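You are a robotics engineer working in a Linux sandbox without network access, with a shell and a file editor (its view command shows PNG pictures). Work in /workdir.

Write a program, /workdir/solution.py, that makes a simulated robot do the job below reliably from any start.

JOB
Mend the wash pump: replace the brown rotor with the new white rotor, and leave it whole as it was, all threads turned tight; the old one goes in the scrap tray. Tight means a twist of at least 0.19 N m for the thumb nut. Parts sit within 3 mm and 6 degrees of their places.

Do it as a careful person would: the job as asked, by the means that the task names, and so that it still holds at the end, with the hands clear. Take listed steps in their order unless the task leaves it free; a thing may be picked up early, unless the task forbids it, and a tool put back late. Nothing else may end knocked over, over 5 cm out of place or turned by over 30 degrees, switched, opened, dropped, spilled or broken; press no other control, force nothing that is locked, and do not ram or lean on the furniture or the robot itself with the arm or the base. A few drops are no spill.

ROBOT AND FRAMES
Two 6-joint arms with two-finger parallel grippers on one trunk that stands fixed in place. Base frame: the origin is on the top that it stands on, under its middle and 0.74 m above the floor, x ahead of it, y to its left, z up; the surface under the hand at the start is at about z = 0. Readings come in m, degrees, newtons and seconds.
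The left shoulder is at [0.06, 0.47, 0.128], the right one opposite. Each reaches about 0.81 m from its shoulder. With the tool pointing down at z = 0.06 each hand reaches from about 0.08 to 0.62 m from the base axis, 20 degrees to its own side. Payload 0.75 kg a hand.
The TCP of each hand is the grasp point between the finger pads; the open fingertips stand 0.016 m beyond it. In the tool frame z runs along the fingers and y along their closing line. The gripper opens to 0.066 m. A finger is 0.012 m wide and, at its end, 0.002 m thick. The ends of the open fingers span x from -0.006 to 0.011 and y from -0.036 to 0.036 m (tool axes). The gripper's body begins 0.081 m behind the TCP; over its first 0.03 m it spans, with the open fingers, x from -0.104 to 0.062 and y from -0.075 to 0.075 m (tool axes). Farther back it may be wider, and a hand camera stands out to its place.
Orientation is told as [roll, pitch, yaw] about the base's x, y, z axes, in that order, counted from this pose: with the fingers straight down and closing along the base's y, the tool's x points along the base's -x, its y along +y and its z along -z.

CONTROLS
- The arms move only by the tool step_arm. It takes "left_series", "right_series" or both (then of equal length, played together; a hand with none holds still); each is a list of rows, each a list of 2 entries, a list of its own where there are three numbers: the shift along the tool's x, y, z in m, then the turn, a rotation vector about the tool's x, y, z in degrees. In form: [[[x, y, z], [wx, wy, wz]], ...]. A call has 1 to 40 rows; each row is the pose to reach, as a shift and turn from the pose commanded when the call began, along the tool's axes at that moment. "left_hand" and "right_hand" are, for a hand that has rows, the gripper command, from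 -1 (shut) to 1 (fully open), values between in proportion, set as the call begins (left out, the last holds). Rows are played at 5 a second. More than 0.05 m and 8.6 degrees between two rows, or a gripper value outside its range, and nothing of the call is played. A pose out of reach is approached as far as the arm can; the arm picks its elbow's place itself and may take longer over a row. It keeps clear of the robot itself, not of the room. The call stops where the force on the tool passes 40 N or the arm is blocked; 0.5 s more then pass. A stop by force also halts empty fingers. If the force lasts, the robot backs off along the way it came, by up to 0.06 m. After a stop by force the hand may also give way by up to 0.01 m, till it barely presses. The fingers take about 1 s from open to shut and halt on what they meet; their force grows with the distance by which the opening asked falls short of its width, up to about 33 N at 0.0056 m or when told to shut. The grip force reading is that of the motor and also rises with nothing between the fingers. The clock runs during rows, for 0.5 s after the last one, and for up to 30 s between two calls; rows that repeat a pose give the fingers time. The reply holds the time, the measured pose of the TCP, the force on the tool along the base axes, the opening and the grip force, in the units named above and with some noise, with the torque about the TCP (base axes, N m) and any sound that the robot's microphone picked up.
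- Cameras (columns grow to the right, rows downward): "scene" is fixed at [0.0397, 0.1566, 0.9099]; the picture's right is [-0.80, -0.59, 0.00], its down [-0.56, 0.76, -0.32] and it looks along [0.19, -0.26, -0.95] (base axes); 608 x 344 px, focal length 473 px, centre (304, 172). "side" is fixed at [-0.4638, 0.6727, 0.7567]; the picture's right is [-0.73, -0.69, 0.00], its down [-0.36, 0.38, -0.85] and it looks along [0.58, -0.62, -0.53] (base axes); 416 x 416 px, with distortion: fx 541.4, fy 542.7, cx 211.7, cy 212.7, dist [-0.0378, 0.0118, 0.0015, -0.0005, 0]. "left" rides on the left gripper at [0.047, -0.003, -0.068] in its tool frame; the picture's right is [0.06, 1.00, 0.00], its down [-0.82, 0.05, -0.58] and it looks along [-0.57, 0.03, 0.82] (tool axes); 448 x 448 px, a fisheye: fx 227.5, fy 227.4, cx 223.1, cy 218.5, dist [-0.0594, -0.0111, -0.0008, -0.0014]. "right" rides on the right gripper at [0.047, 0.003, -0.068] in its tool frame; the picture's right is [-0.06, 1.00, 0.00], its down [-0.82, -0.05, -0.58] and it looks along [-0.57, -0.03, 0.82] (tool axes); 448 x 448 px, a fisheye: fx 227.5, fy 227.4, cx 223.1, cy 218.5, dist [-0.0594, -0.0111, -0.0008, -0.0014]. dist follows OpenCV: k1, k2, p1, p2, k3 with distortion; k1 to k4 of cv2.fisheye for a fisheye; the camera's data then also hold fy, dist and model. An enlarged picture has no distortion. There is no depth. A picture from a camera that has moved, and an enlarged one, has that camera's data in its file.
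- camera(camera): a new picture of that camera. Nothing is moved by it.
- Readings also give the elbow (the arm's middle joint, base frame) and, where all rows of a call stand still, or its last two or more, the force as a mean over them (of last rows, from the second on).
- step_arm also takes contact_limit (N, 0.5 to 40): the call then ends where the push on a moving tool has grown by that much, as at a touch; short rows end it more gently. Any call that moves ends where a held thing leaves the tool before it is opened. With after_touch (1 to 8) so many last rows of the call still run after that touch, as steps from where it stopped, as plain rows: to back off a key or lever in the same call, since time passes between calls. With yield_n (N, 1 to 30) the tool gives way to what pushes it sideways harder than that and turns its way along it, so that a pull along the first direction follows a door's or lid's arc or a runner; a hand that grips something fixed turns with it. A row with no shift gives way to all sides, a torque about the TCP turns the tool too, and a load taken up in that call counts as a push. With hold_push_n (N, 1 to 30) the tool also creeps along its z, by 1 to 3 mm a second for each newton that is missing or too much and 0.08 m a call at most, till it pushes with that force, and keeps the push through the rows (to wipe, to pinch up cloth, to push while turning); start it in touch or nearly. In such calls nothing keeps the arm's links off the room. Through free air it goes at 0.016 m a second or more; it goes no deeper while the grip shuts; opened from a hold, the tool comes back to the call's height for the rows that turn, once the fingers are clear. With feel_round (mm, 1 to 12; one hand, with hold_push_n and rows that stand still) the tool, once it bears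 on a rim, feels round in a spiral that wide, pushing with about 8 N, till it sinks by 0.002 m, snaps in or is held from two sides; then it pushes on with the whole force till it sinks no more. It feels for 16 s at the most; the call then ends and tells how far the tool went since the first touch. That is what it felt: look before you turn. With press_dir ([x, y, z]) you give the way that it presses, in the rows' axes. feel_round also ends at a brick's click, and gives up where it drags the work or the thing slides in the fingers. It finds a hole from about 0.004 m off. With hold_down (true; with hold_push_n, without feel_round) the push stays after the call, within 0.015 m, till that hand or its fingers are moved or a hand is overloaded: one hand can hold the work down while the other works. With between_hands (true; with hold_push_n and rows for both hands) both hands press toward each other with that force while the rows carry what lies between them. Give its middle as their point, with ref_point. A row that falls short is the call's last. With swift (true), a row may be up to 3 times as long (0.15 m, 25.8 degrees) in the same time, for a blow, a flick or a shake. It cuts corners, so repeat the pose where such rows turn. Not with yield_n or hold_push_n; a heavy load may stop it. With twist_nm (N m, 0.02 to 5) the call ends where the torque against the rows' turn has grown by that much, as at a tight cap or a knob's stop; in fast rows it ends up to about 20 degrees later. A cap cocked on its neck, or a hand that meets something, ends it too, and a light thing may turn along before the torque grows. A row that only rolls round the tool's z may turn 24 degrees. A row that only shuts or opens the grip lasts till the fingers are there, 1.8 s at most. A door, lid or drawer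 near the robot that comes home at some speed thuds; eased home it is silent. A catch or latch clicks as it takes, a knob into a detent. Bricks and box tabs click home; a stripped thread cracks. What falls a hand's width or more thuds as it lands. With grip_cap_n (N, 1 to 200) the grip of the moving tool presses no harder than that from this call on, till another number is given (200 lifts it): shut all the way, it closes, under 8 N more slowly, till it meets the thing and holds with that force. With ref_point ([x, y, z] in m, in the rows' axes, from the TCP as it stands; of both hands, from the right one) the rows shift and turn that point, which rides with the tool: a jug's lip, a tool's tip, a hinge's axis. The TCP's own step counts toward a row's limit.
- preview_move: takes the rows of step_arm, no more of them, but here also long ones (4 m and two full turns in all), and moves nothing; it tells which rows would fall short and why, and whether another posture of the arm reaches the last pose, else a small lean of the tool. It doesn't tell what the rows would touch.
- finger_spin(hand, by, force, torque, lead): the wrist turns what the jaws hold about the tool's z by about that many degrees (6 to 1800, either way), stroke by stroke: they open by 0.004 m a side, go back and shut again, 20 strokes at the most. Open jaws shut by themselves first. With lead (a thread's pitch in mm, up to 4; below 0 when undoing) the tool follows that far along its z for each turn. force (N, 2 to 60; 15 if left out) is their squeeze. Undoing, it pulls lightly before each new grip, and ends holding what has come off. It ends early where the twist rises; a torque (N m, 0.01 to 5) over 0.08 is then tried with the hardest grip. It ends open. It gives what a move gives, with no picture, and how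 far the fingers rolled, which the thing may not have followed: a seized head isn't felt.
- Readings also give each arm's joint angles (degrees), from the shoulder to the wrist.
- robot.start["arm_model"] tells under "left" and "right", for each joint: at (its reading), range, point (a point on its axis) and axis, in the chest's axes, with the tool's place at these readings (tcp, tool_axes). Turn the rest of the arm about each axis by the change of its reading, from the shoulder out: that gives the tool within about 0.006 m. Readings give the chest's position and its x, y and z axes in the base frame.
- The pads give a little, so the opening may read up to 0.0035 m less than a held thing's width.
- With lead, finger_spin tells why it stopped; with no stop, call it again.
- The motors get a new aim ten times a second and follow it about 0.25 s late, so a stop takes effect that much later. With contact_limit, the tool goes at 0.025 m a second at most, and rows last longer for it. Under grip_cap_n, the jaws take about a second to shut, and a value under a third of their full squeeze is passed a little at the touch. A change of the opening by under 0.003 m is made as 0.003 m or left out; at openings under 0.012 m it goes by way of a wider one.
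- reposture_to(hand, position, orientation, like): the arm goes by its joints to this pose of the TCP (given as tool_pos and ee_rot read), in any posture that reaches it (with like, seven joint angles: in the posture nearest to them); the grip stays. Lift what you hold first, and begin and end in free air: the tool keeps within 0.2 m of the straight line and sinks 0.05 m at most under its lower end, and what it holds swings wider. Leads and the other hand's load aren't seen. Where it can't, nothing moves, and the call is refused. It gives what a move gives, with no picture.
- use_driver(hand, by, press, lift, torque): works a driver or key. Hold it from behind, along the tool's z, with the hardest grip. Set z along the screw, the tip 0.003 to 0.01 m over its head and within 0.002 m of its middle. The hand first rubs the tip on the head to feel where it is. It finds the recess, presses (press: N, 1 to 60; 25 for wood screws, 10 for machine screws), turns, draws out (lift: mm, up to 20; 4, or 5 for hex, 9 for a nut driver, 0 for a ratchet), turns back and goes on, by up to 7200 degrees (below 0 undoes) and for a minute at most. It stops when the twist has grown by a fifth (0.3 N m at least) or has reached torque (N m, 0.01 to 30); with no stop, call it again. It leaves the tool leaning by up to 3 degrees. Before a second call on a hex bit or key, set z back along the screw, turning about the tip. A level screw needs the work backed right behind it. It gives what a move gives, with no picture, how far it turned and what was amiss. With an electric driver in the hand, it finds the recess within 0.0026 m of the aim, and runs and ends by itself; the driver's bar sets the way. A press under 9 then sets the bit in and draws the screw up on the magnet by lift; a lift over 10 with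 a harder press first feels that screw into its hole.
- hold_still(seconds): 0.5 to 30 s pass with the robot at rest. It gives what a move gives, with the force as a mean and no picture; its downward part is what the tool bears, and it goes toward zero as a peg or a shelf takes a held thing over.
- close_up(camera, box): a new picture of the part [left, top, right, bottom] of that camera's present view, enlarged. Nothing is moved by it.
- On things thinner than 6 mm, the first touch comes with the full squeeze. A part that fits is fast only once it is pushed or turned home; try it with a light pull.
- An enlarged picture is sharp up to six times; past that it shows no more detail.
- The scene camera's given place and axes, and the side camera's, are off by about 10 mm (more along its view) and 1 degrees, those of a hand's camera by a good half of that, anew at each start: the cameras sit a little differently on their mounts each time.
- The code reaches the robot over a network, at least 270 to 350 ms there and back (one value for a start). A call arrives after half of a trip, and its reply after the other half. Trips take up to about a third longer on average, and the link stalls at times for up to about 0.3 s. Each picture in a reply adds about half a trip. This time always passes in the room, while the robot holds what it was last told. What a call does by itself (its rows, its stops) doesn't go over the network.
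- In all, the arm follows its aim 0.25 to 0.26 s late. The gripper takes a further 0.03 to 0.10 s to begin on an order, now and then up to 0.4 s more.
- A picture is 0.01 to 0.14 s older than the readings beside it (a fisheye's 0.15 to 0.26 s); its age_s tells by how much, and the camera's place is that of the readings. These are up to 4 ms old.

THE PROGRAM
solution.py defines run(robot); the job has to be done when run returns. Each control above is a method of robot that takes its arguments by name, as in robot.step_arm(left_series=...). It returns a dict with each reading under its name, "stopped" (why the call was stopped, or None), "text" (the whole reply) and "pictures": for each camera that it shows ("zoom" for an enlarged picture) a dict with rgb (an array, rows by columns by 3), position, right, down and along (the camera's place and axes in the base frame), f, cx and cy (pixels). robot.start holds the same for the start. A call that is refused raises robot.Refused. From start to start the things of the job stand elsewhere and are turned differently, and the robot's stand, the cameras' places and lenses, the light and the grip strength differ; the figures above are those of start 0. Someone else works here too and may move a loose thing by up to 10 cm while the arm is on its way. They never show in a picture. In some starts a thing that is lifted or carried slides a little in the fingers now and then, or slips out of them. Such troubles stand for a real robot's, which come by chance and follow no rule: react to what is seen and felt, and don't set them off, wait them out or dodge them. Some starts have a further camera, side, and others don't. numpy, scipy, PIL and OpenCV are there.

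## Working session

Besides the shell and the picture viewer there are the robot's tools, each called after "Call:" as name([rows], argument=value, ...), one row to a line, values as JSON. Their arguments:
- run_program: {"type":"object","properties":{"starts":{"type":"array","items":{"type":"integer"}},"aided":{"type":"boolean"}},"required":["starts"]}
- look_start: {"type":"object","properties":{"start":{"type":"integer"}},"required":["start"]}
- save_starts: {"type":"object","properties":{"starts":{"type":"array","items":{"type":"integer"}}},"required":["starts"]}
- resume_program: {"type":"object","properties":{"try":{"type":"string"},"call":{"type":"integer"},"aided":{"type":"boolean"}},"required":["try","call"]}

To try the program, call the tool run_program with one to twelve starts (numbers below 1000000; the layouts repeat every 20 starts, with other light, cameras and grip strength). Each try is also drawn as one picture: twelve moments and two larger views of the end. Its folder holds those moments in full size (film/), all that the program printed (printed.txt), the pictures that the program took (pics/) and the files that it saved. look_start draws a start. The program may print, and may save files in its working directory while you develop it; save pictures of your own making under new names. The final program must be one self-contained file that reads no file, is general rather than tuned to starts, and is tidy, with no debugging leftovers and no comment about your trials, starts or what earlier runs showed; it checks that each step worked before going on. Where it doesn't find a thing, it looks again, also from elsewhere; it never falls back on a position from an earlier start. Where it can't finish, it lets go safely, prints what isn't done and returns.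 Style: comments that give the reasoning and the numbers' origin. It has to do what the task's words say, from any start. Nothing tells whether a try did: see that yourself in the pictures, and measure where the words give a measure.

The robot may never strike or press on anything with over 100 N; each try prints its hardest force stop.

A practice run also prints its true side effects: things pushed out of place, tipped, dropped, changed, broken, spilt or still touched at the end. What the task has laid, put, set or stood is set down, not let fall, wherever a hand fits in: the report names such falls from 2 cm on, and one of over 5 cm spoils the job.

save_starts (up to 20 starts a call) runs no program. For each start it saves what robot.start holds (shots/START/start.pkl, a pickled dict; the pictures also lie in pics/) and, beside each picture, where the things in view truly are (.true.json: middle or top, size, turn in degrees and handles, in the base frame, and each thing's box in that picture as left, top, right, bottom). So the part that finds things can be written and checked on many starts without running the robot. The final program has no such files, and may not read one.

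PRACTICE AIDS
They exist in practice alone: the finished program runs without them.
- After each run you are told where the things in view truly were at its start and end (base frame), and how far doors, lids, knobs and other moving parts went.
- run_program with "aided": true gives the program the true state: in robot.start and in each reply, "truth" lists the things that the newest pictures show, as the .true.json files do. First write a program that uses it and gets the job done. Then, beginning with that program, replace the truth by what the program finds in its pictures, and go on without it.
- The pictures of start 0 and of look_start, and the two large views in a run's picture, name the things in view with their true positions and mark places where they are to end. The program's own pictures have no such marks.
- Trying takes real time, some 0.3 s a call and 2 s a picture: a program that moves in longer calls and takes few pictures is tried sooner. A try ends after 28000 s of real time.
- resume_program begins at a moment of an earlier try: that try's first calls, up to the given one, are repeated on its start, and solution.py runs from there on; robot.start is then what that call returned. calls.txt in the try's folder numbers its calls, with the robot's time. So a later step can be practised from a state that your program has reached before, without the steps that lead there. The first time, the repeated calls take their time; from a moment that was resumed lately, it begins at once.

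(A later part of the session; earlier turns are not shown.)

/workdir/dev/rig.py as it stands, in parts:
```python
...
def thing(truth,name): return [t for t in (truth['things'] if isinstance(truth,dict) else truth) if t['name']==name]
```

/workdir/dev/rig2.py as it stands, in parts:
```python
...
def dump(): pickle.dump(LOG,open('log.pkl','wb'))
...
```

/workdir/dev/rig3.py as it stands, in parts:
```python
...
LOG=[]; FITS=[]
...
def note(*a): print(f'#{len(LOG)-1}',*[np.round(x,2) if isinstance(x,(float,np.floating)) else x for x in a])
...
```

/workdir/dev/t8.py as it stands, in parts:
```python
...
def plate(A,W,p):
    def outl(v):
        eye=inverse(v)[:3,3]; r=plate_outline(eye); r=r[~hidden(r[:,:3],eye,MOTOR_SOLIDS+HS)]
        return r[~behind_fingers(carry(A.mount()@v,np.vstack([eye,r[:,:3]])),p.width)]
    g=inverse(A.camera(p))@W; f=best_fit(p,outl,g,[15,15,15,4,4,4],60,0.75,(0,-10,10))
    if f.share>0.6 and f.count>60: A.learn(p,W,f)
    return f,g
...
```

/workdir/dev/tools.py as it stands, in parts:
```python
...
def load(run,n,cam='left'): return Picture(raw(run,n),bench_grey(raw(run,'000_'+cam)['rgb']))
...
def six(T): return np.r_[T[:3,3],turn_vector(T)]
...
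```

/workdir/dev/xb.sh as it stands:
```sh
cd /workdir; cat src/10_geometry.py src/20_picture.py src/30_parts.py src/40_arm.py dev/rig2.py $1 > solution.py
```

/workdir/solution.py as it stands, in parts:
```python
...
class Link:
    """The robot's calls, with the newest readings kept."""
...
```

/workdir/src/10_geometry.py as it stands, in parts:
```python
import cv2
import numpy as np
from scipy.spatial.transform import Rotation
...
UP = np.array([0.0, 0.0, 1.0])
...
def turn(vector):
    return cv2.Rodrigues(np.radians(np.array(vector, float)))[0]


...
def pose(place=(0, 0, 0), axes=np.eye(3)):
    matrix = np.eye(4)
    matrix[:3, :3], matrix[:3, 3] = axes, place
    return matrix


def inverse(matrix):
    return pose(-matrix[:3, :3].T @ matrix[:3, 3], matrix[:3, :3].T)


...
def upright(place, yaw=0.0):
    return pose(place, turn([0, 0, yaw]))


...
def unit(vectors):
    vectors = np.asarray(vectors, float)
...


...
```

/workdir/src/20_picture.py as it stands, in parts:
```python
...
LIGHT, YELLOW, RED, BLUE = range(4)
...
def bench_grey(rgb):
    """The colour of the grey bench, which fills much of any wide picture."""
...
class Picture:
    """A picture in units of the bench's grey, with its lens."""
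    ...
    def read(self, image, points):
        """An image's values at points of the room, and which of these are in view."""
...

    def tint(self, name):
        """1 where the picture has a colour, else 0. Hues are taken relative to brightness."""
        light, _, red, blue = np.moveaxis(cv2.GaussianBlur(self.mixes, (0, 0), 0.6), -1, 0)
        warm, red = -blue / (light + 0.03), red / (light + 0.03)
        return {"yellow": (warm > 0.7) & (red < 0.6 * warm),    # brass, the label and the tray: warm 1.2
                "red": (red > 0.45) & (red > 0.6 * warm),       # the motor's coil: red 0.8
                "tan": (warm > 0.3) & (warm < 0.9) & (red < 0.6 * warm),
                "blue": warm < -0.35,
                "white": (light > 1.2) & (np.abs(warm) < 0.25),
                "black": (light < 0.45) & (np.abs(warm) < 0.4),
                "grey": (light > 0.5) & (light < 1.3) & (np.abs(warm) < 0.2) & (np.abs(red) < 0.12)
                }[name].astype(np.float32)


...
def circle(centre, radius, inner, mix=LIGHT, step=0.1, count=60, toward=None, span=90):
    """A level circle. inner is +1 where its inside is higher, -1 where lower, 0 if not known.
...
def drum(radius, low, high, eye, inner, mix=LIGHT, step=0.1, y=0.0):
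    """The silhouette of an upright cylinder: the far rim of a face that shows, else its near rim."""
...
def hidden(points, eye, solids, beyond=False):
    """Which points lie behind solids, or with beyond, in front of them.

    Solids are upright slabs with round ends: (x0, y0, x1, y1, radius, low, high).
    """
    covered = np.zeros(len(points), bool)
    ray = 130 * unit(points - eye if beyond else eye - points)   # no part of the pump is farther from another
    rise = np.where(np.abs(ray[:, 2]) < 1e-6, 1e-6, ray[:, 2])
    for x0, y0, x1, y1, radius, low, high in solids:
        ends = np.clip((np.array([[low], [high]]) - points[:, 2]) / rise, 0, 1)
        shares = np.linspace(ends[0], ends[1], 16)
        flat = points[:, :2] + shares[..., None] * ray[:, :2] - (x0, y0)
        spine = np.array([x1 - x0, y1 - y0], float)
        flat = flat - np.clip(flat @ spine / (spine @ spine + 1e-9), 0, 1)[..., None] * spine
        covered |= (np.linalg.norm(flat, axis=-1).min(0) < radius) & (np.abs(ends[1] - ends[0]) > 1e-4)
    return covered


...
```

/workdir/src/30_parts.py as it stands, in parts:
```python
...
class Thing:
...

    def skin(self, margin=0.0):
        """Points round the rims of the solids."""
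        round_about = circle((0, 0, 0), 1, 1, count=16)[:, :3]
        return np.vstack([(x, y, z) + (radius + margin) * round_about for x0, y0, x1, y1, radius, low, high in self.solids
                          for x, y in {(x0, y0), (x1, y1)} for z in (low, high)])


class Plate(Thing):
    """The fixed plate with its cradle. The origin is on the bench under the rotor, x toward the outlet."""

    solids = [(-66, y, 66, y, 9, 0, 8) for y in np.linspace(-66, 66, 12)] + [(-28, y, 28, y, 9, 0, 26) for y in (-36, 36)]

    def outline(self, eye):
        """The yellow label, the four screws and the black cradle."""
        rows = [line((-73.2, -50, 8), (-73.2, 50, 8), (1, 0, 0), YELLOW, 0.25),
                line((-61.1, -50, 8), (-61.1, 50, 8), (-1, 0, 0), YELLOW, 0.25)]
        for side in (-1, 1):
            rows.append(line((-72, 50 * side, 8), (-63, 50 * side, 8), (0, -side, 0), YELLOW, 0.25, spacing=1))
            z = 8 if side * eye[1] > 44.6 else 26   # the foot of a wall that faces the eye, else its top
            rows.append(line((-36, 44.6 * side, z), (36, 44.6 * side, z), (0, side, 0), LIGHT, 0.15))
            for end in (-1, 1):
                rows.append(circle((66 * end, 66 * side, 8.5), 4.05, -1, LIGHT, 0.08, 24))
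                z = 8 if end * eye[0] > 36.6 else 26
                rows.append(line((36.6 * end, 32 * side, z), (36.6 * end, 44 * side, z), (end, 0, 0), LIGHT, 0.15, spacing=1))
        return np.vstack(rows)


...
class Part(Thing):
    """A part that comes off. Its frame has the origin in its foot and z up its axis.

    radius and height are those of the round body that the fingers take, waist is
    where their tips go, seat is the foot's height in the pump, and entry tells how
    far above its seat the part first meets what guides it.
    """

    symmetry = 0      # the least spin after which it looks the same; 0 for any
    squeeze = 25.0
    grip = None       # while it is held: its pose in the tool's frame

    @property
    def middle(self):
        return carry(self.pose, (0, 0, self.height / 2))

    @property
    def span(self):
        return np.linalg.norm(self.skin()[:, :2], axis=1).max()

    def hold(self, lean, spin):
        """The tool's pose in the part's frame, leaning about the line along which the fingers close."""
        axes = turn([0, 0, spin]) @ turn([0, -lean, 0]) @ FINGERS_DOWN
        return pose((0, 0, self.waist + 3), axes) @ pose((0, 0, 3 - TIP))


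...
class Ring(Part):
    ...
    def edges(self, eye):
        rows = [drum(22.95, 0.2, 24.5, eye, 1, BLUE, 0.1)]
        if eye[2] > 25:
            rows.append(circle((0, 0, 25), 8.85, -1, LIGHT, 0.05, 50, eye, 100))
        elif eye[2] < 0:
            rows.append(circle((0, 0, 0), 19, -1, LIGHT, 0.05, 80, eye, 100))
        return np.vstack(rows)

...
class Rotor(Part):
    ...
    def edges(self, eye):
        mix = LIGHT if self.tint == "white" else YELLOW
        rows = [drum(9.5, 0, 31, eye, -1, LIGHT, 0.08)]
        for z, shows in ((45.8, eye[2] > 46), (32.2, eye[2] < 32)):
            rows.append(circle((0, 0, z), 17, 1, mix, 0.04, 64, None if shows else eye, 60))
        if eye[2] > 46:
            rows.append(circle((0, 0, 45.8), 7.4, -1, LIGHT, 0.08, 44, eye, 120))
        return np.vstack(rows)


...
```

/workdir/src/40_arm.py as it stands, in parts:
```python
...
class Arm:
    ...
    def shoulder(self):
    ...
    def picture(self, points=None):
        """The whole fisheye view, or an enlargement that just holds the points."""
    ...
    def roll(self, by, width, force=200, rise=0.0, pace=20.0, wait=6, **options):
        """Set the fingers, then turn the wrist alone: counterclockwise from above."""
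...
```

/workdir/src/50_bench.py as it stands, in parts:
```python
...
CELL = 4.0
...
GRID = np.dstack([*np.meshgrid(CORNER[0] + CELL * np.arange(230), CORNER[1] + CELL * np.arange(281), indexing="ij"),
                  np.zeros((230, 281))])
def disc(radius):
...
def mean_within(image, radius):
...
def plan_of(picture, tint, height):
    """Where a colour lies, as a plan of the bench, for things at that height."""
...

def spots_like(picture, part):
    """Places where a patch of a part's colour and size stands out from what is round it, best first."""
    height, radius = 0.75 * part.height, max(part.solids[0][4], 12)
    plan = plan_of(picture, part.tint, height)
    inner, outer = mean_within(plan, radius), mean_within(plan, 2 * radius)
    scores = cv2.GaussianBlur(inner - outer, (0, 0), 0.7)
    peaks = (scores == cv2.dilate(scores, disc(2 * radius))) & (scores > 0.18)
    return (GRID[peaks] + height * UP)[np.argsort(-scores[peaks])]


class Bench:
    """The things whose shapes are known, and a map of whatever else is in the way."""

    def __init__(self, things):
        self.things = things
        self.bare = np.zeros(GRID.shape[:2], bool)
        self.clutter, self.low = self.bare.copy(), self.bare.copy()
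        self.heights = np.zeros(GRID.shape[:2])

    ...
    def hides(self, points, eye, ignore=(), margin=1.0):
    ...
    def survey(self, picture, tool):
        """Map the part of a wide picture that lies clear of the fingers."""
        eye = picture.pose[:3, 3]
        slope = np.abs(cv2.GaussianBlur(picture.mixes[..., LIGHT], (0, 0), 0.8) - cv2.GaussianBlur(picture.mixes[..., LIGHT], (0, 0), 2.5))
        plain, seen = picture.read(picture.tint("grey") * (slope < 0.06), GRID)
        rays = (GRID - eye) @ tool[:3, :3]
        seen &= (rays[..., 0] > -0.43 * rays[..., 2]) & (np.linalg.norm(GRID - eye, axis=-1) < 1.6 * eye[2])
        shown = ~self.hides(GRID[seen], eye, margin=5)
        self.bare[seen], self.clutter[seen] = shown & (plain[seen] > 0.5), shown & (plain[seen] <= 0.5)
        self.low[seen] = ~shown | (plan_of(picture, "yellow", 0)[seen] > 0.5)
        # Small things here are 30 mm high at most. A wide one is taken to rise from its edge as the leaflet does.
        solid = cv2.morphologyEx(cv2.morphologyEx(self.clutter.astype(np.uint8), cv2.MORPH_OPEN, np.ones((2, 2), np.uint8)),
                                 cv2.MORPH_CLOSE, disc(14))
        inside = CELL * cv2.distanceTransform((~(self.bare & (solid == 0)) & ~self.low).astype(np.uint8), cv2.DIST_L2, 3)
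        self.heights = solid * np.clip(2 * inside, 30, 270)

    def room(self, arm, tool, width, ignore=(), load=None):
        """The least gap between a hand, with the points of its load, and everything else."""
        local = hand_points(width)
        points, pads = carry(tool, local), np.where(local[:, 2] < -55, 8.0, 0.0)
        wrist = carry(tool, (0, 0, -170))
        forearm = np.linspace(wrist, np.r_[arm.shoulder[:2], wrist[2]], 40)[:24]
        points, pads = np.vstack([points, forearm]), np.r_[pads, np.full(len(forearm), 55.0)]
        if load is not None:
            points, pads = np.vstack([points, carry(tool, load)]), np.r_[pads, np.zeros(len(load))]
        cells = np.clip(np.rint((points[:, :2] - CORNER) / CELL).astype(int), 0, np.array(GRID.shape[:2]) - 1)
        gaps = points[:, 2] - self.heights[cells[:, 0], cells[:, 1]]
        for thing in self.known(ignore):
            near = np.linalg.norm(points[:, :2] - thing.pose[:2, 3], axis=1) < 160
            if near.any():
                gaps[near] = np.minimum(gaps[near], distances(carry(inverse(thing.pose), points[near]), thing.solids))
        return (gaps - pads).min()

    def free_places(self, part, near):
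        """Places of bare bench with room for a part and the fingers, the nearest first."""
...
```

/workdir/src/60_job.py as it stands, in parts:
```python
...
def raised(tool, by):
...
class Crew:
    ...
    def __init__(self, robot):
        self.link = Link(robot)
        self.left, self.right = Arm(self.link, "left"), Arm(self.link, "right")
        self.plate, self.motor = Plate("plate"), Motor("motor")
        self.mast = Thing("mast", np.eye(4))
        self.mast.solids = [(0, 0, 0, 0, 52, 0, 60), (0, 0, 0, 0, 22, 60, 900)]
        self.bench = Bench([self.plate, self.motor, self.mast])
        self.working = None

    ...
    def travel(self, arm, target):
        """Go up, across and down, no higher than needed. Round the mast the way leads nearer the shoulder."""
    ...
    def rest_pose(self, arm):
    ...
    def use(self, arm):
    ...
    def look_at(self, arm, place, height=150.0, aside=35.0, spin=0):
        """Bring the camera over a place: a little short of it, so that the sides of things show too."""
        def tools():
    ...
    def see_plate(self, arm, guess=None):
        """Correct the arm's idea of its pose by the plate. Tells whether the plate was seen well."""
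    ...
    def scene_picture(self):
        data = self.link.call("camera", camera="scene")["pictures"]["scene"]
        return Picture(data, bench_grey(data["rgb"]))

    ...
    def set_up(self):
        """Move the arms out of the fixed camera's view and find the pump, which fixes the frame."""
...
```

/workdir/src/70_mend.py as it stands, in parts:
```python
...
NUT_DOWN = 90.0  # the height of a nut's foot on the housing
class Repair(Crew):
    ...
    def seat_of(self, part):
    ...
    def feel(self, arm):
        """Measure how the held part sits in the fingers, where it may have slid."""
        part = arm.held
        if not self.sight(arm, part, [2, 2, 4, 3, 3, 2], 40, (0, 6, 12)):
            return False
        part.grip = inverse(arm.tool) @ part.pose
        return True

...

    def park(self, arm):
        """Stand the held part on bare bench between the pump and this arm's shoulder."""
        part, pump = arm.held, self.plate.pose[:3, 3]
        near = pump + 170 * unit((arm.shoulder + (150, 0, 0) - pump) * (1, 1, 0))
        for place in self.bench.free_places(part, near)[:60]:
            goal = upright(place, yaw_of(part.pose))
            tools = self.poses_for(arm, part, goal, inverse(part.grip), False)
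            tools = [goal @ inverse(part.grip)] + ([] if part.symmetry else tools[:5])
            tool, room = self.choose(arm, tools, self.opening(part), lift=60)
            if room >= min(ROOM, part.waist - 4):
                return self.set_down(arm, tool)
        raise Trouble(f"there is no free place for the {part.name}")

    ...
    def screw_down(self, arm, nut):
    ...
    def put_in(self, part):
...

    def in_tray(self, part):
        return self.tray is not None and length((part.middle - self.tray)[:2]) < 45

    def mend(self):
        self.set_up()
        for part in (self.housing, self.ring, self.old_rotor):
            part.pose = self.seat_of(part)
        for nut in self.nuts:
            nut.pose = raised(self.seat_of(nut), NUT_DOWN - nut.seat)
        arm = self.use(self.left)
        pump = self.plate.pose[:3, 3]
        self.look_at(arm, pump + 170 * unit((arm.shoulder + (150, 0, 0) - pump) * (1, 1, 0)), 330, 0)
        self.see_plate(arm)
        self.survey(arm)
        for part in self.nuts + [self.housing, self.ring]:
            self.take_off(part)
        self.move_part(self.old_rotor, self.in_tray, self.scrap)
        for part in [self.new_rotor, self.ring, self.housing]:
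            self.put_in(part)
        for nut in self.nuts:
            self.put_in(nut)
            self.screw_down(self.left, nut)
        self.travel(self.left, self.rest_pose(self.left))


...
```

View /workdir/pics/m.png

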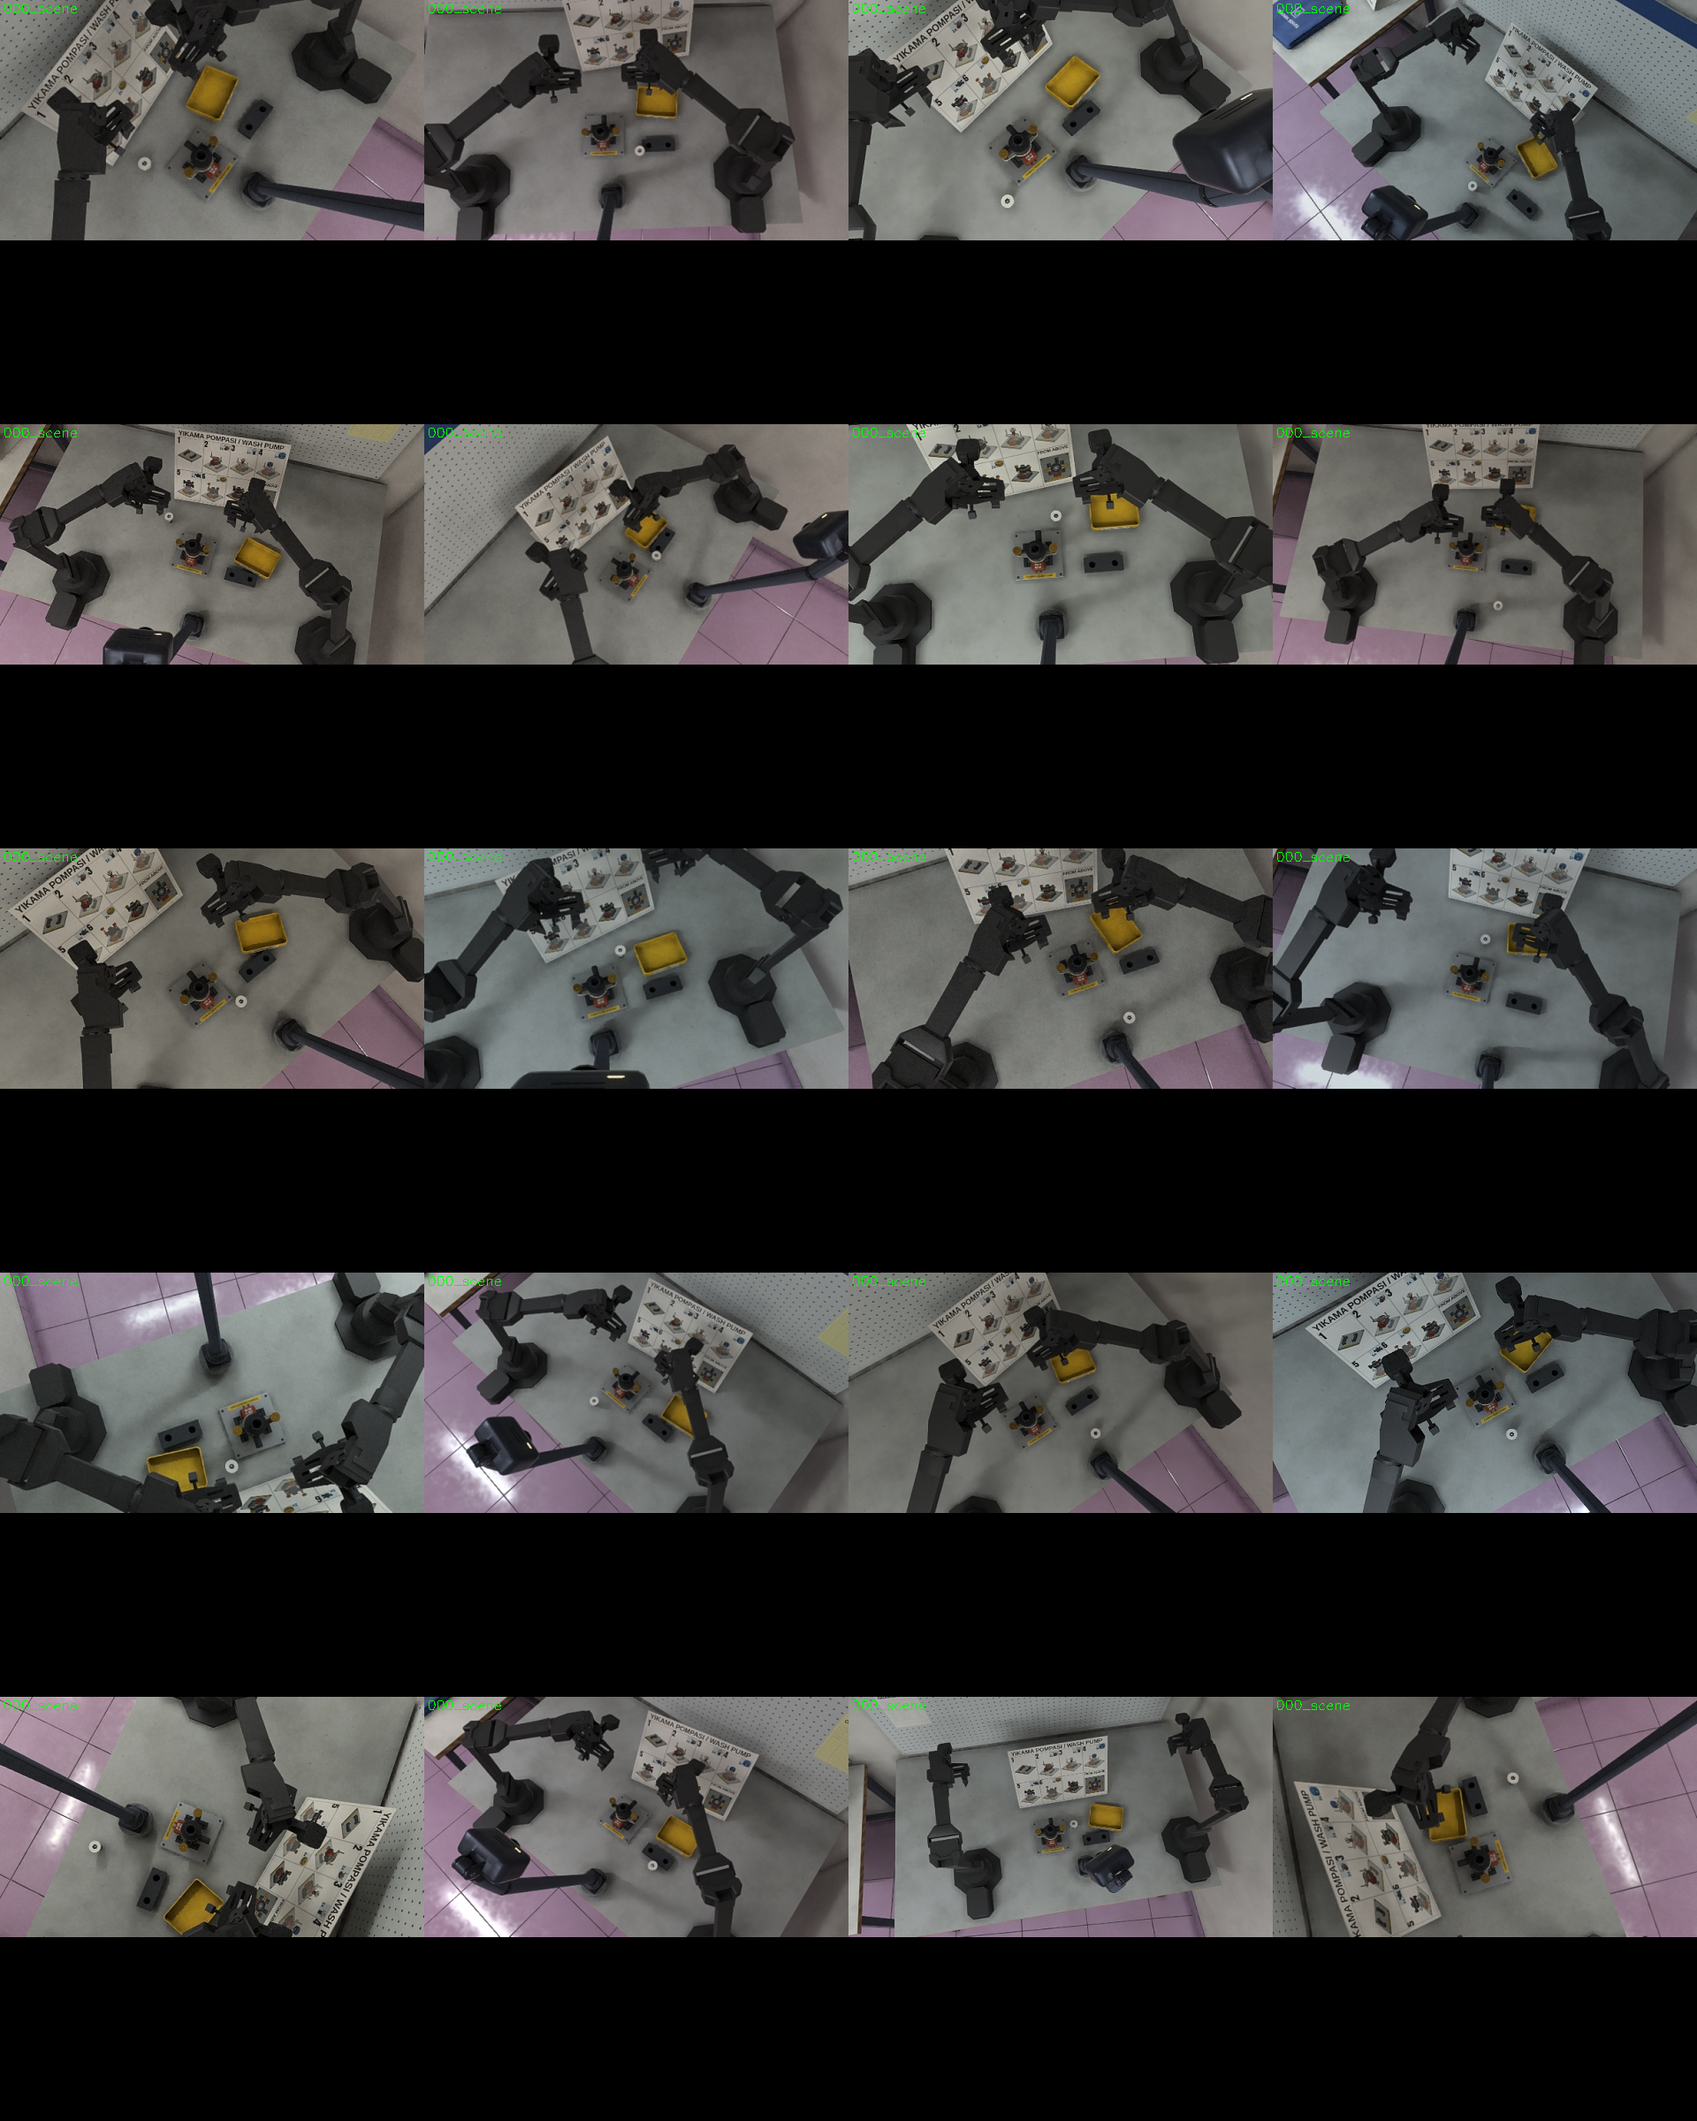

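```bash
cd /workdir && python - <<'E'
import re
def sub(f,a,b,n=1):
    s=open(f).read(); assert s.count(a)>=1,(f,a); open(f,'w').write(s.replace(a,b) if n==0 else s.replace(a,b,n))
P='src/20_picture.py'
sub(P,"    ray = 130 * unit(points - eye if beyond else eye - points)   # no part of the pump is farther from another\n","    ray = points - eye if beyond else eye - points\n")
sub(P,'''                "white": (light > 1.2) & (np.abs(warm) < 0.25),''','''                "white": (light > 1.25 * self.surround) & (np.abs(warm) < 0.3),''')
sub(P,'''    def tint(self, name):''','''    @property
    def surround(self):
        """The brightness round about each pixel, which falls toward a picture's corners."""
        return cv2.medianBlur(np.clip(100 * self.mixes[..., LIGHT], 0, 255).astype(np.uint8), 71) / 100

    def tint(self, name):''')
P='src/30_parts.py'
sub(P,'''class Plate(Thing):''','''class Leaflet(Thing):
    """An A3 board that leans back by 27 degrees. The origin is in the middle of its foot, x away from the robot."""

    # Steps that stand 15 mm proud of its face and sides, since only the fixed camera measures it.
    solids = [(x, -205, x, 205, 20, 0, min(2 * x + 10, 280)) for x in range(5, 200, 14)]


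class Plate(Thing):''')
sub(P,'''    def skin(self, margin=0.0):''','''    @property
    def span(self):
        """How far it reaches from its axis."""
        return max(np.hypot(x, y) + radius for x0, y0, x1, y1, radius, _, _ in self.solids for x, y in ((x0, y0), (x1, y1)))

    def skin(self, margin=0.0):''')
sub(P,'''    @property
    def span(self):
        return np.linalg.norm(self.skin()[:, :2], axis=1).max()

''','')
sub(P,"rows.append(circle((0, 0, 25), 8.85, -1, LIGHT, 0.05, 50, eye, 100))","rows.append(circle((0, 0, 25), 8.85, -1, BLUE, 0.1, 50, eye, 100))")
sub(P,'''        mix = LIGHT if self.tint == "white" else YELLOW
        rows = [drum(9.5, 0, 31, eye, -1, LIGHT, 0.08)]
        for z, shows in ((45.8, eye[2] > 46), (32.2, eye[2] < 32)):
            rows.append(circle((0, 0, z), 17, 1, mix, 0.04, 64, None if shows else eye, 60))
''','''        """The dark stem, the rims of the impeller, which is open at the side, and its eye."""
        inner, mix = (1, LIGHT) if self.tint == "white" else (0, YELLOW)
        rows = [drum(9.5, 0, 31, eye, -1, LIGHT, 0.08)]
        for z, shows in ((45.8, eye[2] > 46), (32.2, eye[2] < 32)):
            rows.append(circle((0, 0, z), 17, inner, mix, 0.04, 64, -eye if shows else eye, 110 if shows else 60))
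''')
P='src/50_bench.py'
sub(P,'''def spots_like(picture, part):''','''def find_leaflet(picture):
    """The leaflet's pose, from the bright paper along its foot and its sides. It faces the robot."""
    slope = np.array([np.sin(np.radians(27)), 0, np.cos(np.radians(27))])
    rim = np.array([(0, y, 0) for y in np.arange(-200, 201, 20)]
                   + [up * slope + (0, y, 0) for up in np.arange(15, 200, 30) for y in (-210, 210)])
    inward = np.array([slope if point[2] == 0 else (0, -np.sign(point[1]), 0) for point in rim])
    light = np.log(cv2.GaussianBlur(picture.mixes[..., LIGHT], (0, 0), 1.0) + 0.05)
    places = GRID[115:205, 80:222].reshape(-1, 3)
    best, most = None, 0.3
    for yaw in np.arange(-30, 30.1, 1.5):
        (paper, seen), (bench, _) = (picture.read(light, places[:, None] + (rim + step * inward) @ turn([0, 0, yaw]).T)
                                     for step in (6, -6))
        scores = np.where(seen, np.clip((paper - bench) / 0.2, -1, 1), 0).mean(1)
        if scores.max() > most:
            best, most = upright(places[np.argmax(scores)], yaw), scores.max()
    return best


def spots_like(picture, part):''')
sub(P,'''    peaks = (scores == cv2.dilate(scores, disc(2 * radius))) & (scores > 0.18)
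''','''    on_bench = mean_within(plan_of(picture, "grey", height), 3 * radius) > 0.35
    peaks = (scores == cv2.dilate(scores, disc(2 * radius))) & (scores > 0.18) & on_bench
''')
sub(P,'''        self.bare = np.zeros(GRID.shape[:2], bool)
        self.clutter, self.low = self.bare.copy(), self.bare.copy()
''','''        self.bare, self.clutter = np.zeros((2, *GRID.shape[:2]), bool)
''')
s=open(P).read(); a=s.index("        self.low[seen]"); b=s.index("    def room(self, arm, tool, width")
s=s[:a]+'''        # The tray and the block, the only other things about, are 30 mm high.
        self.heights = 30.0 * cv2.morphologyEx(self.clutter.astype(np.uint8), cv2.MORPH_OPEN, np.ones((2, 2), np.uint8))

'''+s[b:]; open(P,'w').write(s)
sub(P,"thing.pose[:2, 3], axis=1) < 160","thing.pose[:2, 3], axis=1) < thing.span + 80")
P='src/60_job.py'
sub(P,'''        self.bench = Bench([self.plate, self.motor, self.mast])''','''        self.leaflet = Leaflet("leaflet")
        self.bench = Bench([self.plate, self.motor, self.mast, self.leaflet])''')
sub(P,'''        return Picture(data, bench_grey(data["rgb"]))''','''        picture = Picture(data, bench_grey(data["rgb"]))
        if self.leaflet.pose is None:
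            self.leaflet.pose = find_leaflet(picture)
        return picture''')
P='src/70_mend.py'
s=open(P).read(); a=s.index("    def mend(self):")
s=s[:a]+'''    def prepare(self):
        self.set_up()
        for part in (self.housing, self.ring, self.old_rotor):
            part.pose = self.seat_of(part)
        for nut in self.nuts:
            nut.pose = raised(self.seat_of(nut), NUT_DOWN - nut.seat)
        arm = self.use(self.left)
        self.look_at(arm, self.parking(arm), 330, 0)
        self.see_plate(arm)
        self.survey(arm)

    def finish(self):
        self.travel(self.working, self.rest_pose(self.working))

    def steps(self):
        """The job in the leaflet's order: what is to be done, and how."""
        return ([("find the pump", self.prepare)]
                + [(f"take off the {part.name}", partial(self.take_off, part)) for part in self.nuts + [self.housing, self.ring]]
                + [("put the brown rotor in the scrap tray", partial(self.move_part, self.old_rotor, self.in_tray, self.scrap))]
                + [(f"put in the {part.name}", partial(self.put_in, part)) for part in (self.new_rotor, self.ring, self.housing)]
                + [(f"screw on the {nut.name}", partial(self.screw_on, nut)) for nut in self.nuts]
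                + [("take the hands away", self.finish)])


def run(robot):
    repair = Repair(robot)
    for _, step in repair.steps():
        step()
'''
s=s.replace('''    def in_tray(self, part):''','''    def screw_on(self, nut):
        self.put_in(nut)
        self.screw_down(self.left, nut)

    def in_tray(self, part):''')
s=s.replace('''        part, pump = arm.held, self.plate.pose[:3, 3]
        near = pump + 170 * unit((arm.shoulder + (150, 0, 0) - pump) * (1, 1, 0))
        for place in self.bench.free_places(part, near)[:60]:''','''        part = arm.held
        for place in self.bench.free_places(part, self.parking(arm))[:60]:''')
s=s.replace('''    def park(self, arm):
        """Stand the held part on bare bench between the pump and this arm's shoulder."""''','''    def parking(self, arm):
        """The middle of where parts are put down: between the pump and this arm's shoulder."""
        pump = self.plate.pose[:3, 3]
        return pump + 170 * unit((arm.shoulder + (150, 0, 0) - pump) * (1, 1, 0))

    def park(self, arm):
        """Stand the held part on bare bench."""''')
open(P,'w').write(s)
sub('src/10_geometry.py',"import cv2\n","from functools import partial\n\nimport cv2\n")
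E
cat > dev/t10.py <<'E'
exec(open('/workdir/dev/tools.py').read())
import time
for s in range(20):
    st=pickle.load(open(f'/workdir/shots/{s}/start.pkl','rb')); d=st['pictures']['scene']; p=Picture(d,bench_grey(d['rgb']))
    t=json.load(open(glob.glob(f'/workdir/shots/{s}/pics/*scene.true.json')[0])); T={x['name']:x for x in (t['things'] if isinstance(t,dict) else t)}
    t0=time.time(); L=find_leaflet(p); dt=time.time()-t0
    tr=upright(1000*np.array(T['leaflet']['centre'])*[1,1,0],T['leaflet']['yaw']+90)@pose((-96.5,0,0)) if 'leaflet' in T else np.eye(4)
    leaf=Leaflet('l',L); sp=spots_like(p,Rotor('w','white')); sp=sp[~Bench([leaf]).hides(sp,p.pose[:3,3])] if len(sp) else sp
    w=1000*np.array(T['white rotor']['centre']) if 'white rotor' in T else np.zeros(3)
    print(s,None if L is None else six(inverse(tr)@L)[[0,1,5]],round(dt,1),len(sp),np.linalg.norm(sp[:,:2]-w[:2],axis=1)[:6])
E
python dev/t10.py
```

```text
0 [-6.02 -8.06  0.  ] 3.7 10 [232.57 481.51   6.32 678.62 137.2  718.27]
1 [-15.92  19.85   0.5 ] 3.5 23 [470.53  24.84  63.25 430.99 236.76 292.  ]
2 [14.78 -9.11 -1.  ] 3.1 18 [464.22  16.   643.59 448.87 751.7  278.88]
3 [ -7.94 -13.48   3.  ] 2.9 7 [155.88  16.55 155.08 708.52 476.33 465.03]
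4 [15.5  -7.97  1.  ] 3.1 18 [336.52 280.4  173.42  13.6  438.46 540.95]
5 [ 1.67 13.74 -5.  ] 3.1 16 [430.44 322.61   9.06 276.28 395.91 521.9 ]
6 [ -21.11 -135.27   -4.5 ] 2.9 18 [ 26.4  321.1  454.12 405.25 551.04 490.01]
7 [  8.58 -10.36  -1.  ] 3.0 16 [340.47 289.67 376.5  448.53 244.97 506.24]
8 [-0.48  4.47 -2.  ] 3.0 17 [355.98  10.   513.45 401.6  365.02 311.42]
9 [-3.41 -1.56 -1.  ] 3.1 18 [  2.24 364.16 338.71 343.46 469.16 110.37]
10 [  9.22 -11.26  -2.5 ] 3.1 21 [195.16  13.89 333.24 370.83 455.   495.57]
11 [11.5 31.  -1.5] 3.1 15 [620.28 687.13  30.08 519.95 441.21 232.4 ]
12 [-0.5 62.   4.5] 3.1 17 [ 73.33 249.6    9.06 321.35 449.72 713.9 ]
13 [ 0.48 -0.64 -0.5 ] 3.1 14 [432.14 414.45   7.   289.71 220.62 269.58]
14 [ 2.08 -5.69  2.  ] 3.1 17 [  6.   363.59 416.43 461.06 320.16 391.07]
15 [ 0.26  1.39 -0.5 ] 3.0 15 [158.35 282.4  374.83  14.56 355.74 633.94]
16 [-10.33 -15.91   0.  ] 3.0 11 [246.27 471.86 529.12 543.59  24.21 143.03]
17 [ 14.24 -23.07   2.  ] 3.0 17 [628.43  20.52 305.95 132.41 599.13 156.63]
18 [336.  24.   0.] 3.0 15 [ 18.03  98.13 556.39 186.95 148.69 439.55]
19 [3.71 7.99 1.  ] 3.0 7 [377.79   5.83 208.22 257.93 361.03 199.12]
```

```bash
cd /workdir && cat > dev/t11.py <<'E'
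exec(open('/workdir/dev/tools.py').read())
def spots2(picture,height=38,radius=17,span=24):
    light,seen=picture.read(np.log(picture.mixes[...,LIGHT]+0.05),GRID+height*UP)
    plan=cv2.morphologyEx(light,cv2.MORPH_CLOSE,disc(9))
    inner=mean_within(plan,0.7*radius); small=mean_within(light,4)
    around=np.sort([np.roll(small,np.rint((span+6)/CELL*np.array([np.cos(a),np.sin(a)])).astype(int),(0,1)) for a in np.arange(12)*np.pi/6],0)
    scores=(inner-around[-3])*seen
    peaks=(scores==cv2.dilate(scores,disc(2*radius)))&(scores>0.1)
    o=np.argsort(-scores[peaks]); return (GRID[peaks]+height*UP)[o],scores[peaks][o],np.exp(inner[peaks][o]),np.exp(around[6][peaks][o])
for s in range(20):
  for cam in ['scene']:
    st=pickle.load(open(f'/workdir/shots/{s}/start.pkl','rb')); d=st['pictures'][cam]; p=Picture(d,bench_grey(d['rgb']))
    t=json.load(open(glob.glob(f'/workdir/shots/{s}/pics/*scene.true.json')[0])); T={x['name']:x for x in (t['things'] if isinstance(t,dict) else t)}
    if 'white rotor' not in T: continue
    tr=upright(1000*np.array(T['leaflet']['centre'])*[1,1,0],T['leaflet']['yaw']+90)@pose((-96.5,0,0))
    sp,sc,inn,ar=spots2(p); k=~Bench([Leaflet('l',tr)]).hides(sp,p.pose[:3,3]); sp,sc,inn,ar=sp[k],sc[k],inn[k],ar[k]
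    w=1000*np.array(T['white rotor']['centre']); d=np.linalg.norm(sp[:,:2]-w[:2],axis=1)
    print(s,len(sp),' | '.join(f'{"*" if d[i]<35 else ""}{sp[i,0]:.0f},{sp[i,1]:.0f} s{sc[i]:.2f} {inn[i]:.2f}/{ar[i]:.2f}' for i in range(min(4,len(sp)))))
E
python dev/t11.py
```

```text
0 21 384,-204 s0.79 0.72/0.30 | 536,-328 s0.76 0.74/0.34 | *292,124 s0.49 1.45/0.85 | 376,112 s0.47 1.28/0.46
1 24 412,180 s0.86 0.75/0.25 | 100,560 s0.86 1.10/0.33 | 36,-548 s0.75 0.93/0.36 | 240,-508 s0.58 0.59/0.33
2 18 296,548 s0.88 1.03/0.35 | 512,280 s0.83 1.10/0.39 | -140,-484 s0.58 0.81/0.38 | 148,76 s0.50 0.98/0.55
3 19 28,548 s0.97 1.19/0.26 | 424,-12 s0.46 0.70/0.34 | 416,-120 s0.42 0.63/0.39 | 324,-344 s0.41 0.41/0.25
4 33 52,552 s1.01 1.33/0.39 | 452,-64 s0.71 0.88/0.32 | 580,392 s0.66 0.72/0.33 | 252,68 s0.61 0.90/0.38
5 15 432,-176 s0.67 0.96/0.32 | *216,-36 s0.62 1.38/0.66 | 480,268 s0.55 0.70/0.34 | 120,-516 s0.46 0.54/0.29
6 20 96,560 s0.84 1.01/0.37 | *312,-60 s0.50 1.54/0.89 | 180,556 s0.38 0.52/0.34 | 468,-124 s0.37 1.18/0.79
7 18 92,548 s0.96 1.39/0.45 | 384,100 s0.77 0.65/0.26 | 276,-440 s0.54 0.57/0.33 | *92,-120 s0.47 1.53/0.91
8 26 448,304 s0.60 0.55/0.27 | 372,-176 s0.57 0.88/0.45 | 460,-100 s0.56 0.62/0.33 | *168,56 s0.51 1.56/0.91
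9 27 40,-552 s0.82 0.84/0.37 | -80,4 s0.69 0.89/0.39 | 528,-408 s0.58 0.76/0.39 | 68,-500 s0.57 0.59/0.32
10 26 132,-560 s0.71 0.81/0.39 | *76,-76 s0.60 1.56/0.83 | 452,108 s0.59 0.56/0.28 | 416,128 s0.58 0.61/0.31
11 16 476,508 s1.27 0.93/0.24 | 456,-16 s0.73 0.85/0.34 | -84,556 s0.63 1.49/0.75 | *412,136 s0.41 1.40/0.87
12 29 *300,-56 s0.61 1.35/0.72 | 8,464 s0.60 0.52/0.26 | 320,-200 s0.58 0.70/0.33 | 60,560 s0.46 0.48/0.29
13 19 444,296 s1.19 0.93/0.25 | 536,404 s1.08 1.00/0.31 | 40,556 s0.91 1.20/0.37 | 276,-320 s0.63 0.60/0.31
14 25 404,216 s0.94 0.68/0.24 | 448,-52 s0.68 0.59/0.28 | *88,-40 s0.58 1.51/0.80 | -28,-548 s0.49 0.85/0.42
15 28 284,300 s1.09 1.07/0.24 | 340,224 s0.86 0.55/0.20 | 336,-148 s0.53 0.77/0.37 | 392,-92 s0.46 0.43/0.24
16 21 372,-120 s0.75 0.62/0.26 | 296,176 s0.69 0.90/0.37 | 352,100 s0.57 0.43/0.21 | 424,108 s0.54 1.14/0.55
17 24 348,-352 s0.70 0.64/0.31 | 48,548 s0.65 1.17/0.42 | 424,348 s0.62 0.61/0.28 | 472,332 s0.61 0.65/0.24Traceback (most recent call last):
  File "/workdir/dev/t11.py", line 15, in <module>
    tr=upright(1000*np.array(T['leaflet']['centre'])*[1,1,0],T['leaflet']['yaw']+90)@pose((-96.5,0,0))
                             ~^^^^^^^^^^^
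KeyError: 'leaflet'
```

```bash
cd /workdir && python - <<'E'
def sub(f,a,b,n=1):
    s=open(f).read(); assert s.count(a)>=1,(f,a); open(f,'w').write(s.replace(a,b) if n==0 else s.replace(a,b,n))
P='src/20_picture.py'
sub(P,'''(light > 1.25 * self.surround) & (np.abs(warm) < 0.3),''','''(light > 1.18) & (np.abs(warm) < 0.3),   # the new rotor: light 1.5''')
s=open(P).read(); a=s.index("    @property\n    def surround"); b=s.index("    def tint(self"); open(P,'w').write(s[:a]+s[b:])
P='src/50_bench.py'
s=open(P).read(); a=s.index("def spots_like"); b=s.index("class Bench:")
open(P,'w').write(s[:a]+'''def spots_like(picture, part):
    """Places where a patch of a part's colour and size has bare bench round most of it, best first."""
    height, radius = 0.75 * part.height, part.solids[0][4]
    plan = plan_of(picture, part.tint, height)
    inner = mean_within(cv2.morphologyEx(plan, cv2.MORPH_CLOSE, disc(radius / 2)), 0.8 * radius)
    ring = np.rint(circle((0, 0, 0), (part.span + 14) / CELL, 1, count=12)[:, :2]).astype(int)
    bench = mean_within(plan_of(picture, "grey", height) * (1 - plan), 5)
    scores = cv2.GaussianBlur(inner * np.mean([np.roll(bench, step, (0, 1)) for step in ring], 0), (0, 0), 1.0)
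    peaks = (scores == cv2.dilate(scores, disc(2 * radius))) & (scores > 0.2) & (inner > 0.5)
    return (GRID[peaks] + height * UP)[np.argsort(-scores[peaks])]


'''+s[b:])
E
python dev/t10.py
```

```text
0 [-6.02 -8.06  0.  ] 3.0 4 [  6.32 323.05 405.57  81.04]
1 [-15.92  19.85   0.5 ] 2.6 17 [682.87 508.7   24.84 232.69 433.8  239.3 ]
2 [14.78 -9.11 -1.  ] 2.6 5 [ 16.   278.88 308.31 363.21 517.61]
3 [ -7.94 -13.48   3.  ] 2.6 1 [16.55]
4 [15.5  -7.97  1.  ] 2.6 75 [182.04  13.6  390.19 291.23 261.12 523.16]
5 [ 1.67 13.74 -5.  ] 2.6 2 [  9.06 372.81]
6 [ -21.11 -135.27   -4.5 ] 2.6 17 [ 26.4  389.19 460.33 330.19 417.74 460.89]
7 [  8.58 -10.36  -1.  ] 2.6 11 [ 20.25 704.25 332.93 413.01  87.1  211.91]
8 [-0.48  4.47 -2.  ] 2.6 7 [ 10.   408.04 440.1  402.85 259.73 236.45]
9 [-3.41 -1.56 -1.  ] 2.6 18 [  2.24 154.31 378.03 364.93 362.86 222.99]
10 [  9.22 -11.26  -2.5 ] 2.7 5 [ 13.89 242.84 298.3  198.92 399.02]
11 [11.5 31.  -1.5] 2.7 11 [ 30.08 415.96 143.   232.4  346.03 180.07]
12 [-0.5 62.   4.5] 2.8 10 [  9.06 717.8  477.35 567.55 486.95 443.29]
13 [ 0.48 -0.64 -0.5 ] 2.7 5 [  7.   450.54 433.07 188.22 414.58]
14 [ 2.08 -5.69  2.  ] 2.9 5 [  6.   324.55 261.85 289.7  409.32]
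15 [ 0.26  1.39 -0.5 ] 2.9 5 [ 14.56 146.49 189.87 156.52 245.54]
16 [-10.33 -15.91   0.  ] 2.9 9 [ 24.21 360.05 403.45 906.23 442.73 123.17]
17 [ 14.24 -23.07   2.  ] 2.7 9 [419.1  381.48 690.09  20.52 350.58 689.19]
18 [336.  24.   0.] 2.7 4 [595.85 618.41 388.33 378.86]
19 [3.71 7.99 1.  ] 2.8 6 [  5.83 372.34 390.39 499.65 300.51 327.23]
```

```bash
cd /workdir && python - <<'E'
def sub(f,a,b,n=1):
    s=open(f).read(); assert s.count(a)>=1,(f,a); open(f,'w').write(s.replace(a,b) if n==0 else s.replace(a,b,n))
P='src/20_picture.py'
sub(P,'''"white": (light > 1.18) & (np.abs(warm) < 0.3),   # the new rotor: light 1.5''','''"white": (light > np.maximum(1.1, 1.25 * surround)) & (np.abs(warm) < 0.3),   # the new rotor: light 1.5''')
sub(P,'''        return {"yellow"''','''        surround = cv2.medianBlur(np.clip(100 * light, 0, 255).astype(np.uint8), 71) / 100
        return {"yellow"''')
E
python dev/t10.py
cat >> dev/rig3.py <<'E'

# snapshots
import io,zlib,base64
class _P(pickle.Pickler):
    def persistent_id(s,o):
        if isinstance(o,type) and globals().get(o.__name__) is o and o.__name__!='partial' and o.__module__==Link.__module__: return o.__name__
        if isinstance(o,Link): return 'link'
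        if isinstance(o,np.ndarray) and o.shape==(448,448,3) or isinstance(o,np.ndarray) and o.shape==(448,448,4): return 'none'
def _snap(job):
    b=io.BytesIO(); _P(b).dump(job.__dict__); return base64.b64encode(zlib.compress(b.getvalue())).decode()
def _restore(job,text):
    class U(pickle.Unpickler):
        def persistent_load(s,i): return job.link if i=='link' else None if i=='none' else globals()[i]
    job.__dict__.update(U(io.BytesIO(zlib.decompress(base64.b64decode(text)))).load())
SNAPS=[]; RESUME=None; STOP=None; OFFSET=0
_steps=Repair.steps
def _st(self):
    first=0
    if RESUME:
        first=RESUME[0]; _restore(self,RESUME[1])
    def wrap(i,name,f):
        def g():
            SNAPS.append((i,OFFSET+max(0,len(LOG)-1),_snap(self))); note(f't={self.link.readings["clock"]:.0f} STEP {i}',name); return f()
        return g
    return [(name,wrap(i,name,f)) for i,(name,f) in enumerate(_steps(self))][first:STOP]
Repair.steps=_st
_run2=run
def run(robot):
    if RESUME:
        st=dict(robot.start); st.update(FIRST); 
        class R:
            start=st; Refused=robot.Refused
            def __getattr__(s,n): return getattr(robot,n)
        r=R()
    try: _run2(r if RESUME else robot)
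    finally: pickle.dump((SNAPS,{k:LOG[0][2][k] for k in ('pictures','arm_model','chest position')}),open('snaps.pkl','wb'))
E
cat > dev/b.sh <<'E'
cd /workdir; (cat src/*.py; echo "TRACE='calibrate identify lift seat back_off'.split()"; cat dev/rig3.py $1 $2) > solution.py; python -c "import ast;ast.parse(open('solution.py').read())"
E
cat > dev/res.py <<'E'
# res.py RUNDIR STEP -> dev/resume.py ; prints the call number
import pickle,sys,base64,zlib
S,F=pickle.load(open(sys.argv[1]+'/snaps.pkl','rb')); i,call,text=[s for s in S if s[0]==int(sys.argv[2])][0]
F['pictures']={k:{**v,'rgb':v['rgb'][::4,::4]} for k,v in F['pictures'].items()}
open('/workdir/dev/resume.py','w').write(f"\nRESUME=({i},'{text}')\nOFFSET={call}\nFIRST=pickle.loads(zlib.decompress(base64.b64decode('{base64.b64encode(zlib.compress(pickle.dumps(F))).decode()}')))\n")
print('call',call)
E
sh dev/b.sh; head -5 runs/013_start1/calls.txt; sed -n 272,276p runs/013_start1/calls.txt | cut -c1-150
```

```text
0 [-6.02 -8.06  0.  ] 2.9 2 [ 6.32 80.05]
1 [-15.92  19.85   0.5 ] 2.8 6 [ 24.84 332.95 358.06 385.5  672.88 620.14]
2 [14.78 -9.11 -1.  ] 2.8 6 [ 16.   308.31 278.88 363.21 520.83 465.19]
3 [ -7.94 -13.48   3.  ] 2.8 1 [16.55]
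4 [15.5  -7.97  1.  ] 2.8 6 [ 13.6  391.53 150.42 112.79 223.57 431.19]
5 [ 1.67 13.74 -5.  ] 2.8 2 [  9.06 262.88]
6 [ -21.11 -135.27   -4.5 ] 2.8 7 [ 26.4  460.89 416.06 130.42 507.43 563.21]
7 [  8.58 -10.36  -1.  ] 2.9 3 [ 20.25 494.08 622.29]
8 [-0.48  4.47 -2.  ] 2.9 3 [ 10.   402.85 438.09]
9 [-3.41 -1.56 -1.  ] 2.8 9 [  2.24 154.31 222.99  93.19 349.46 186.95]
10 [  9.22 -11.26  -2.5 ] 2.8 4 [ 13.89 490.49 399.02 611.9 ]
11 [11.5 31.  -1.5] 2.8 6 [ 30.08 143.06 177.79 232.4  628.64 684.1 ]
12 [-0.5 62.   4.5] 2.8 11 [  9.06 717.8  519.51 500.35 584.51 544.89]
13 [ 0.48 -0.64 -0.5 ] 2.8 3 [  7.   408.89 315.24]
14 [ 2.08 -5.69  2.  ] 2.8 2 [  6.   409.32]
15 [ 0.26  1.39 -0.5 ] 2.7 2 [ 14.56 384.84]
16 [-10.33 -15.91   0.  ] 2.8 4 [ 24.21 130.18 197.85 134.08]
17 [ 14.24 -23.07   2.  ] 2.8 4 [489.2   20.52 356.4  676.49]
18 [336.  24.   0.] 2.9 2 [ 21.84 671.61]
19 [3.71 7.99 1.  ] 3.0 4 [  5.83 270.44 442.71 312.86]
1 4.0 s step_arm
2 8.2 s step_arm
3 8.6 s camera
4 10.2 s step_arm
5 10.5 s close_up
272 793.2 s step_arm
273 795.8 s step_arm
274 796.1 s close_up
275 797.0 s camera
276 799.3 s step_arm
```

```bash
cd /workdir && python - <<'E'
f='dev/rig3.py'; s=open(f).read()
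s=s.replace("st=dict(robot.start); st.update(FIRST); ","st=dict(robot.start if 'left_tool_pos' in robot.start else robot.hold_still(seconds=0.5)); st.update(FIRST); ")
open(f,'w').write(s)
E
sh dev/b.sh; nproc
```

```text
2
```

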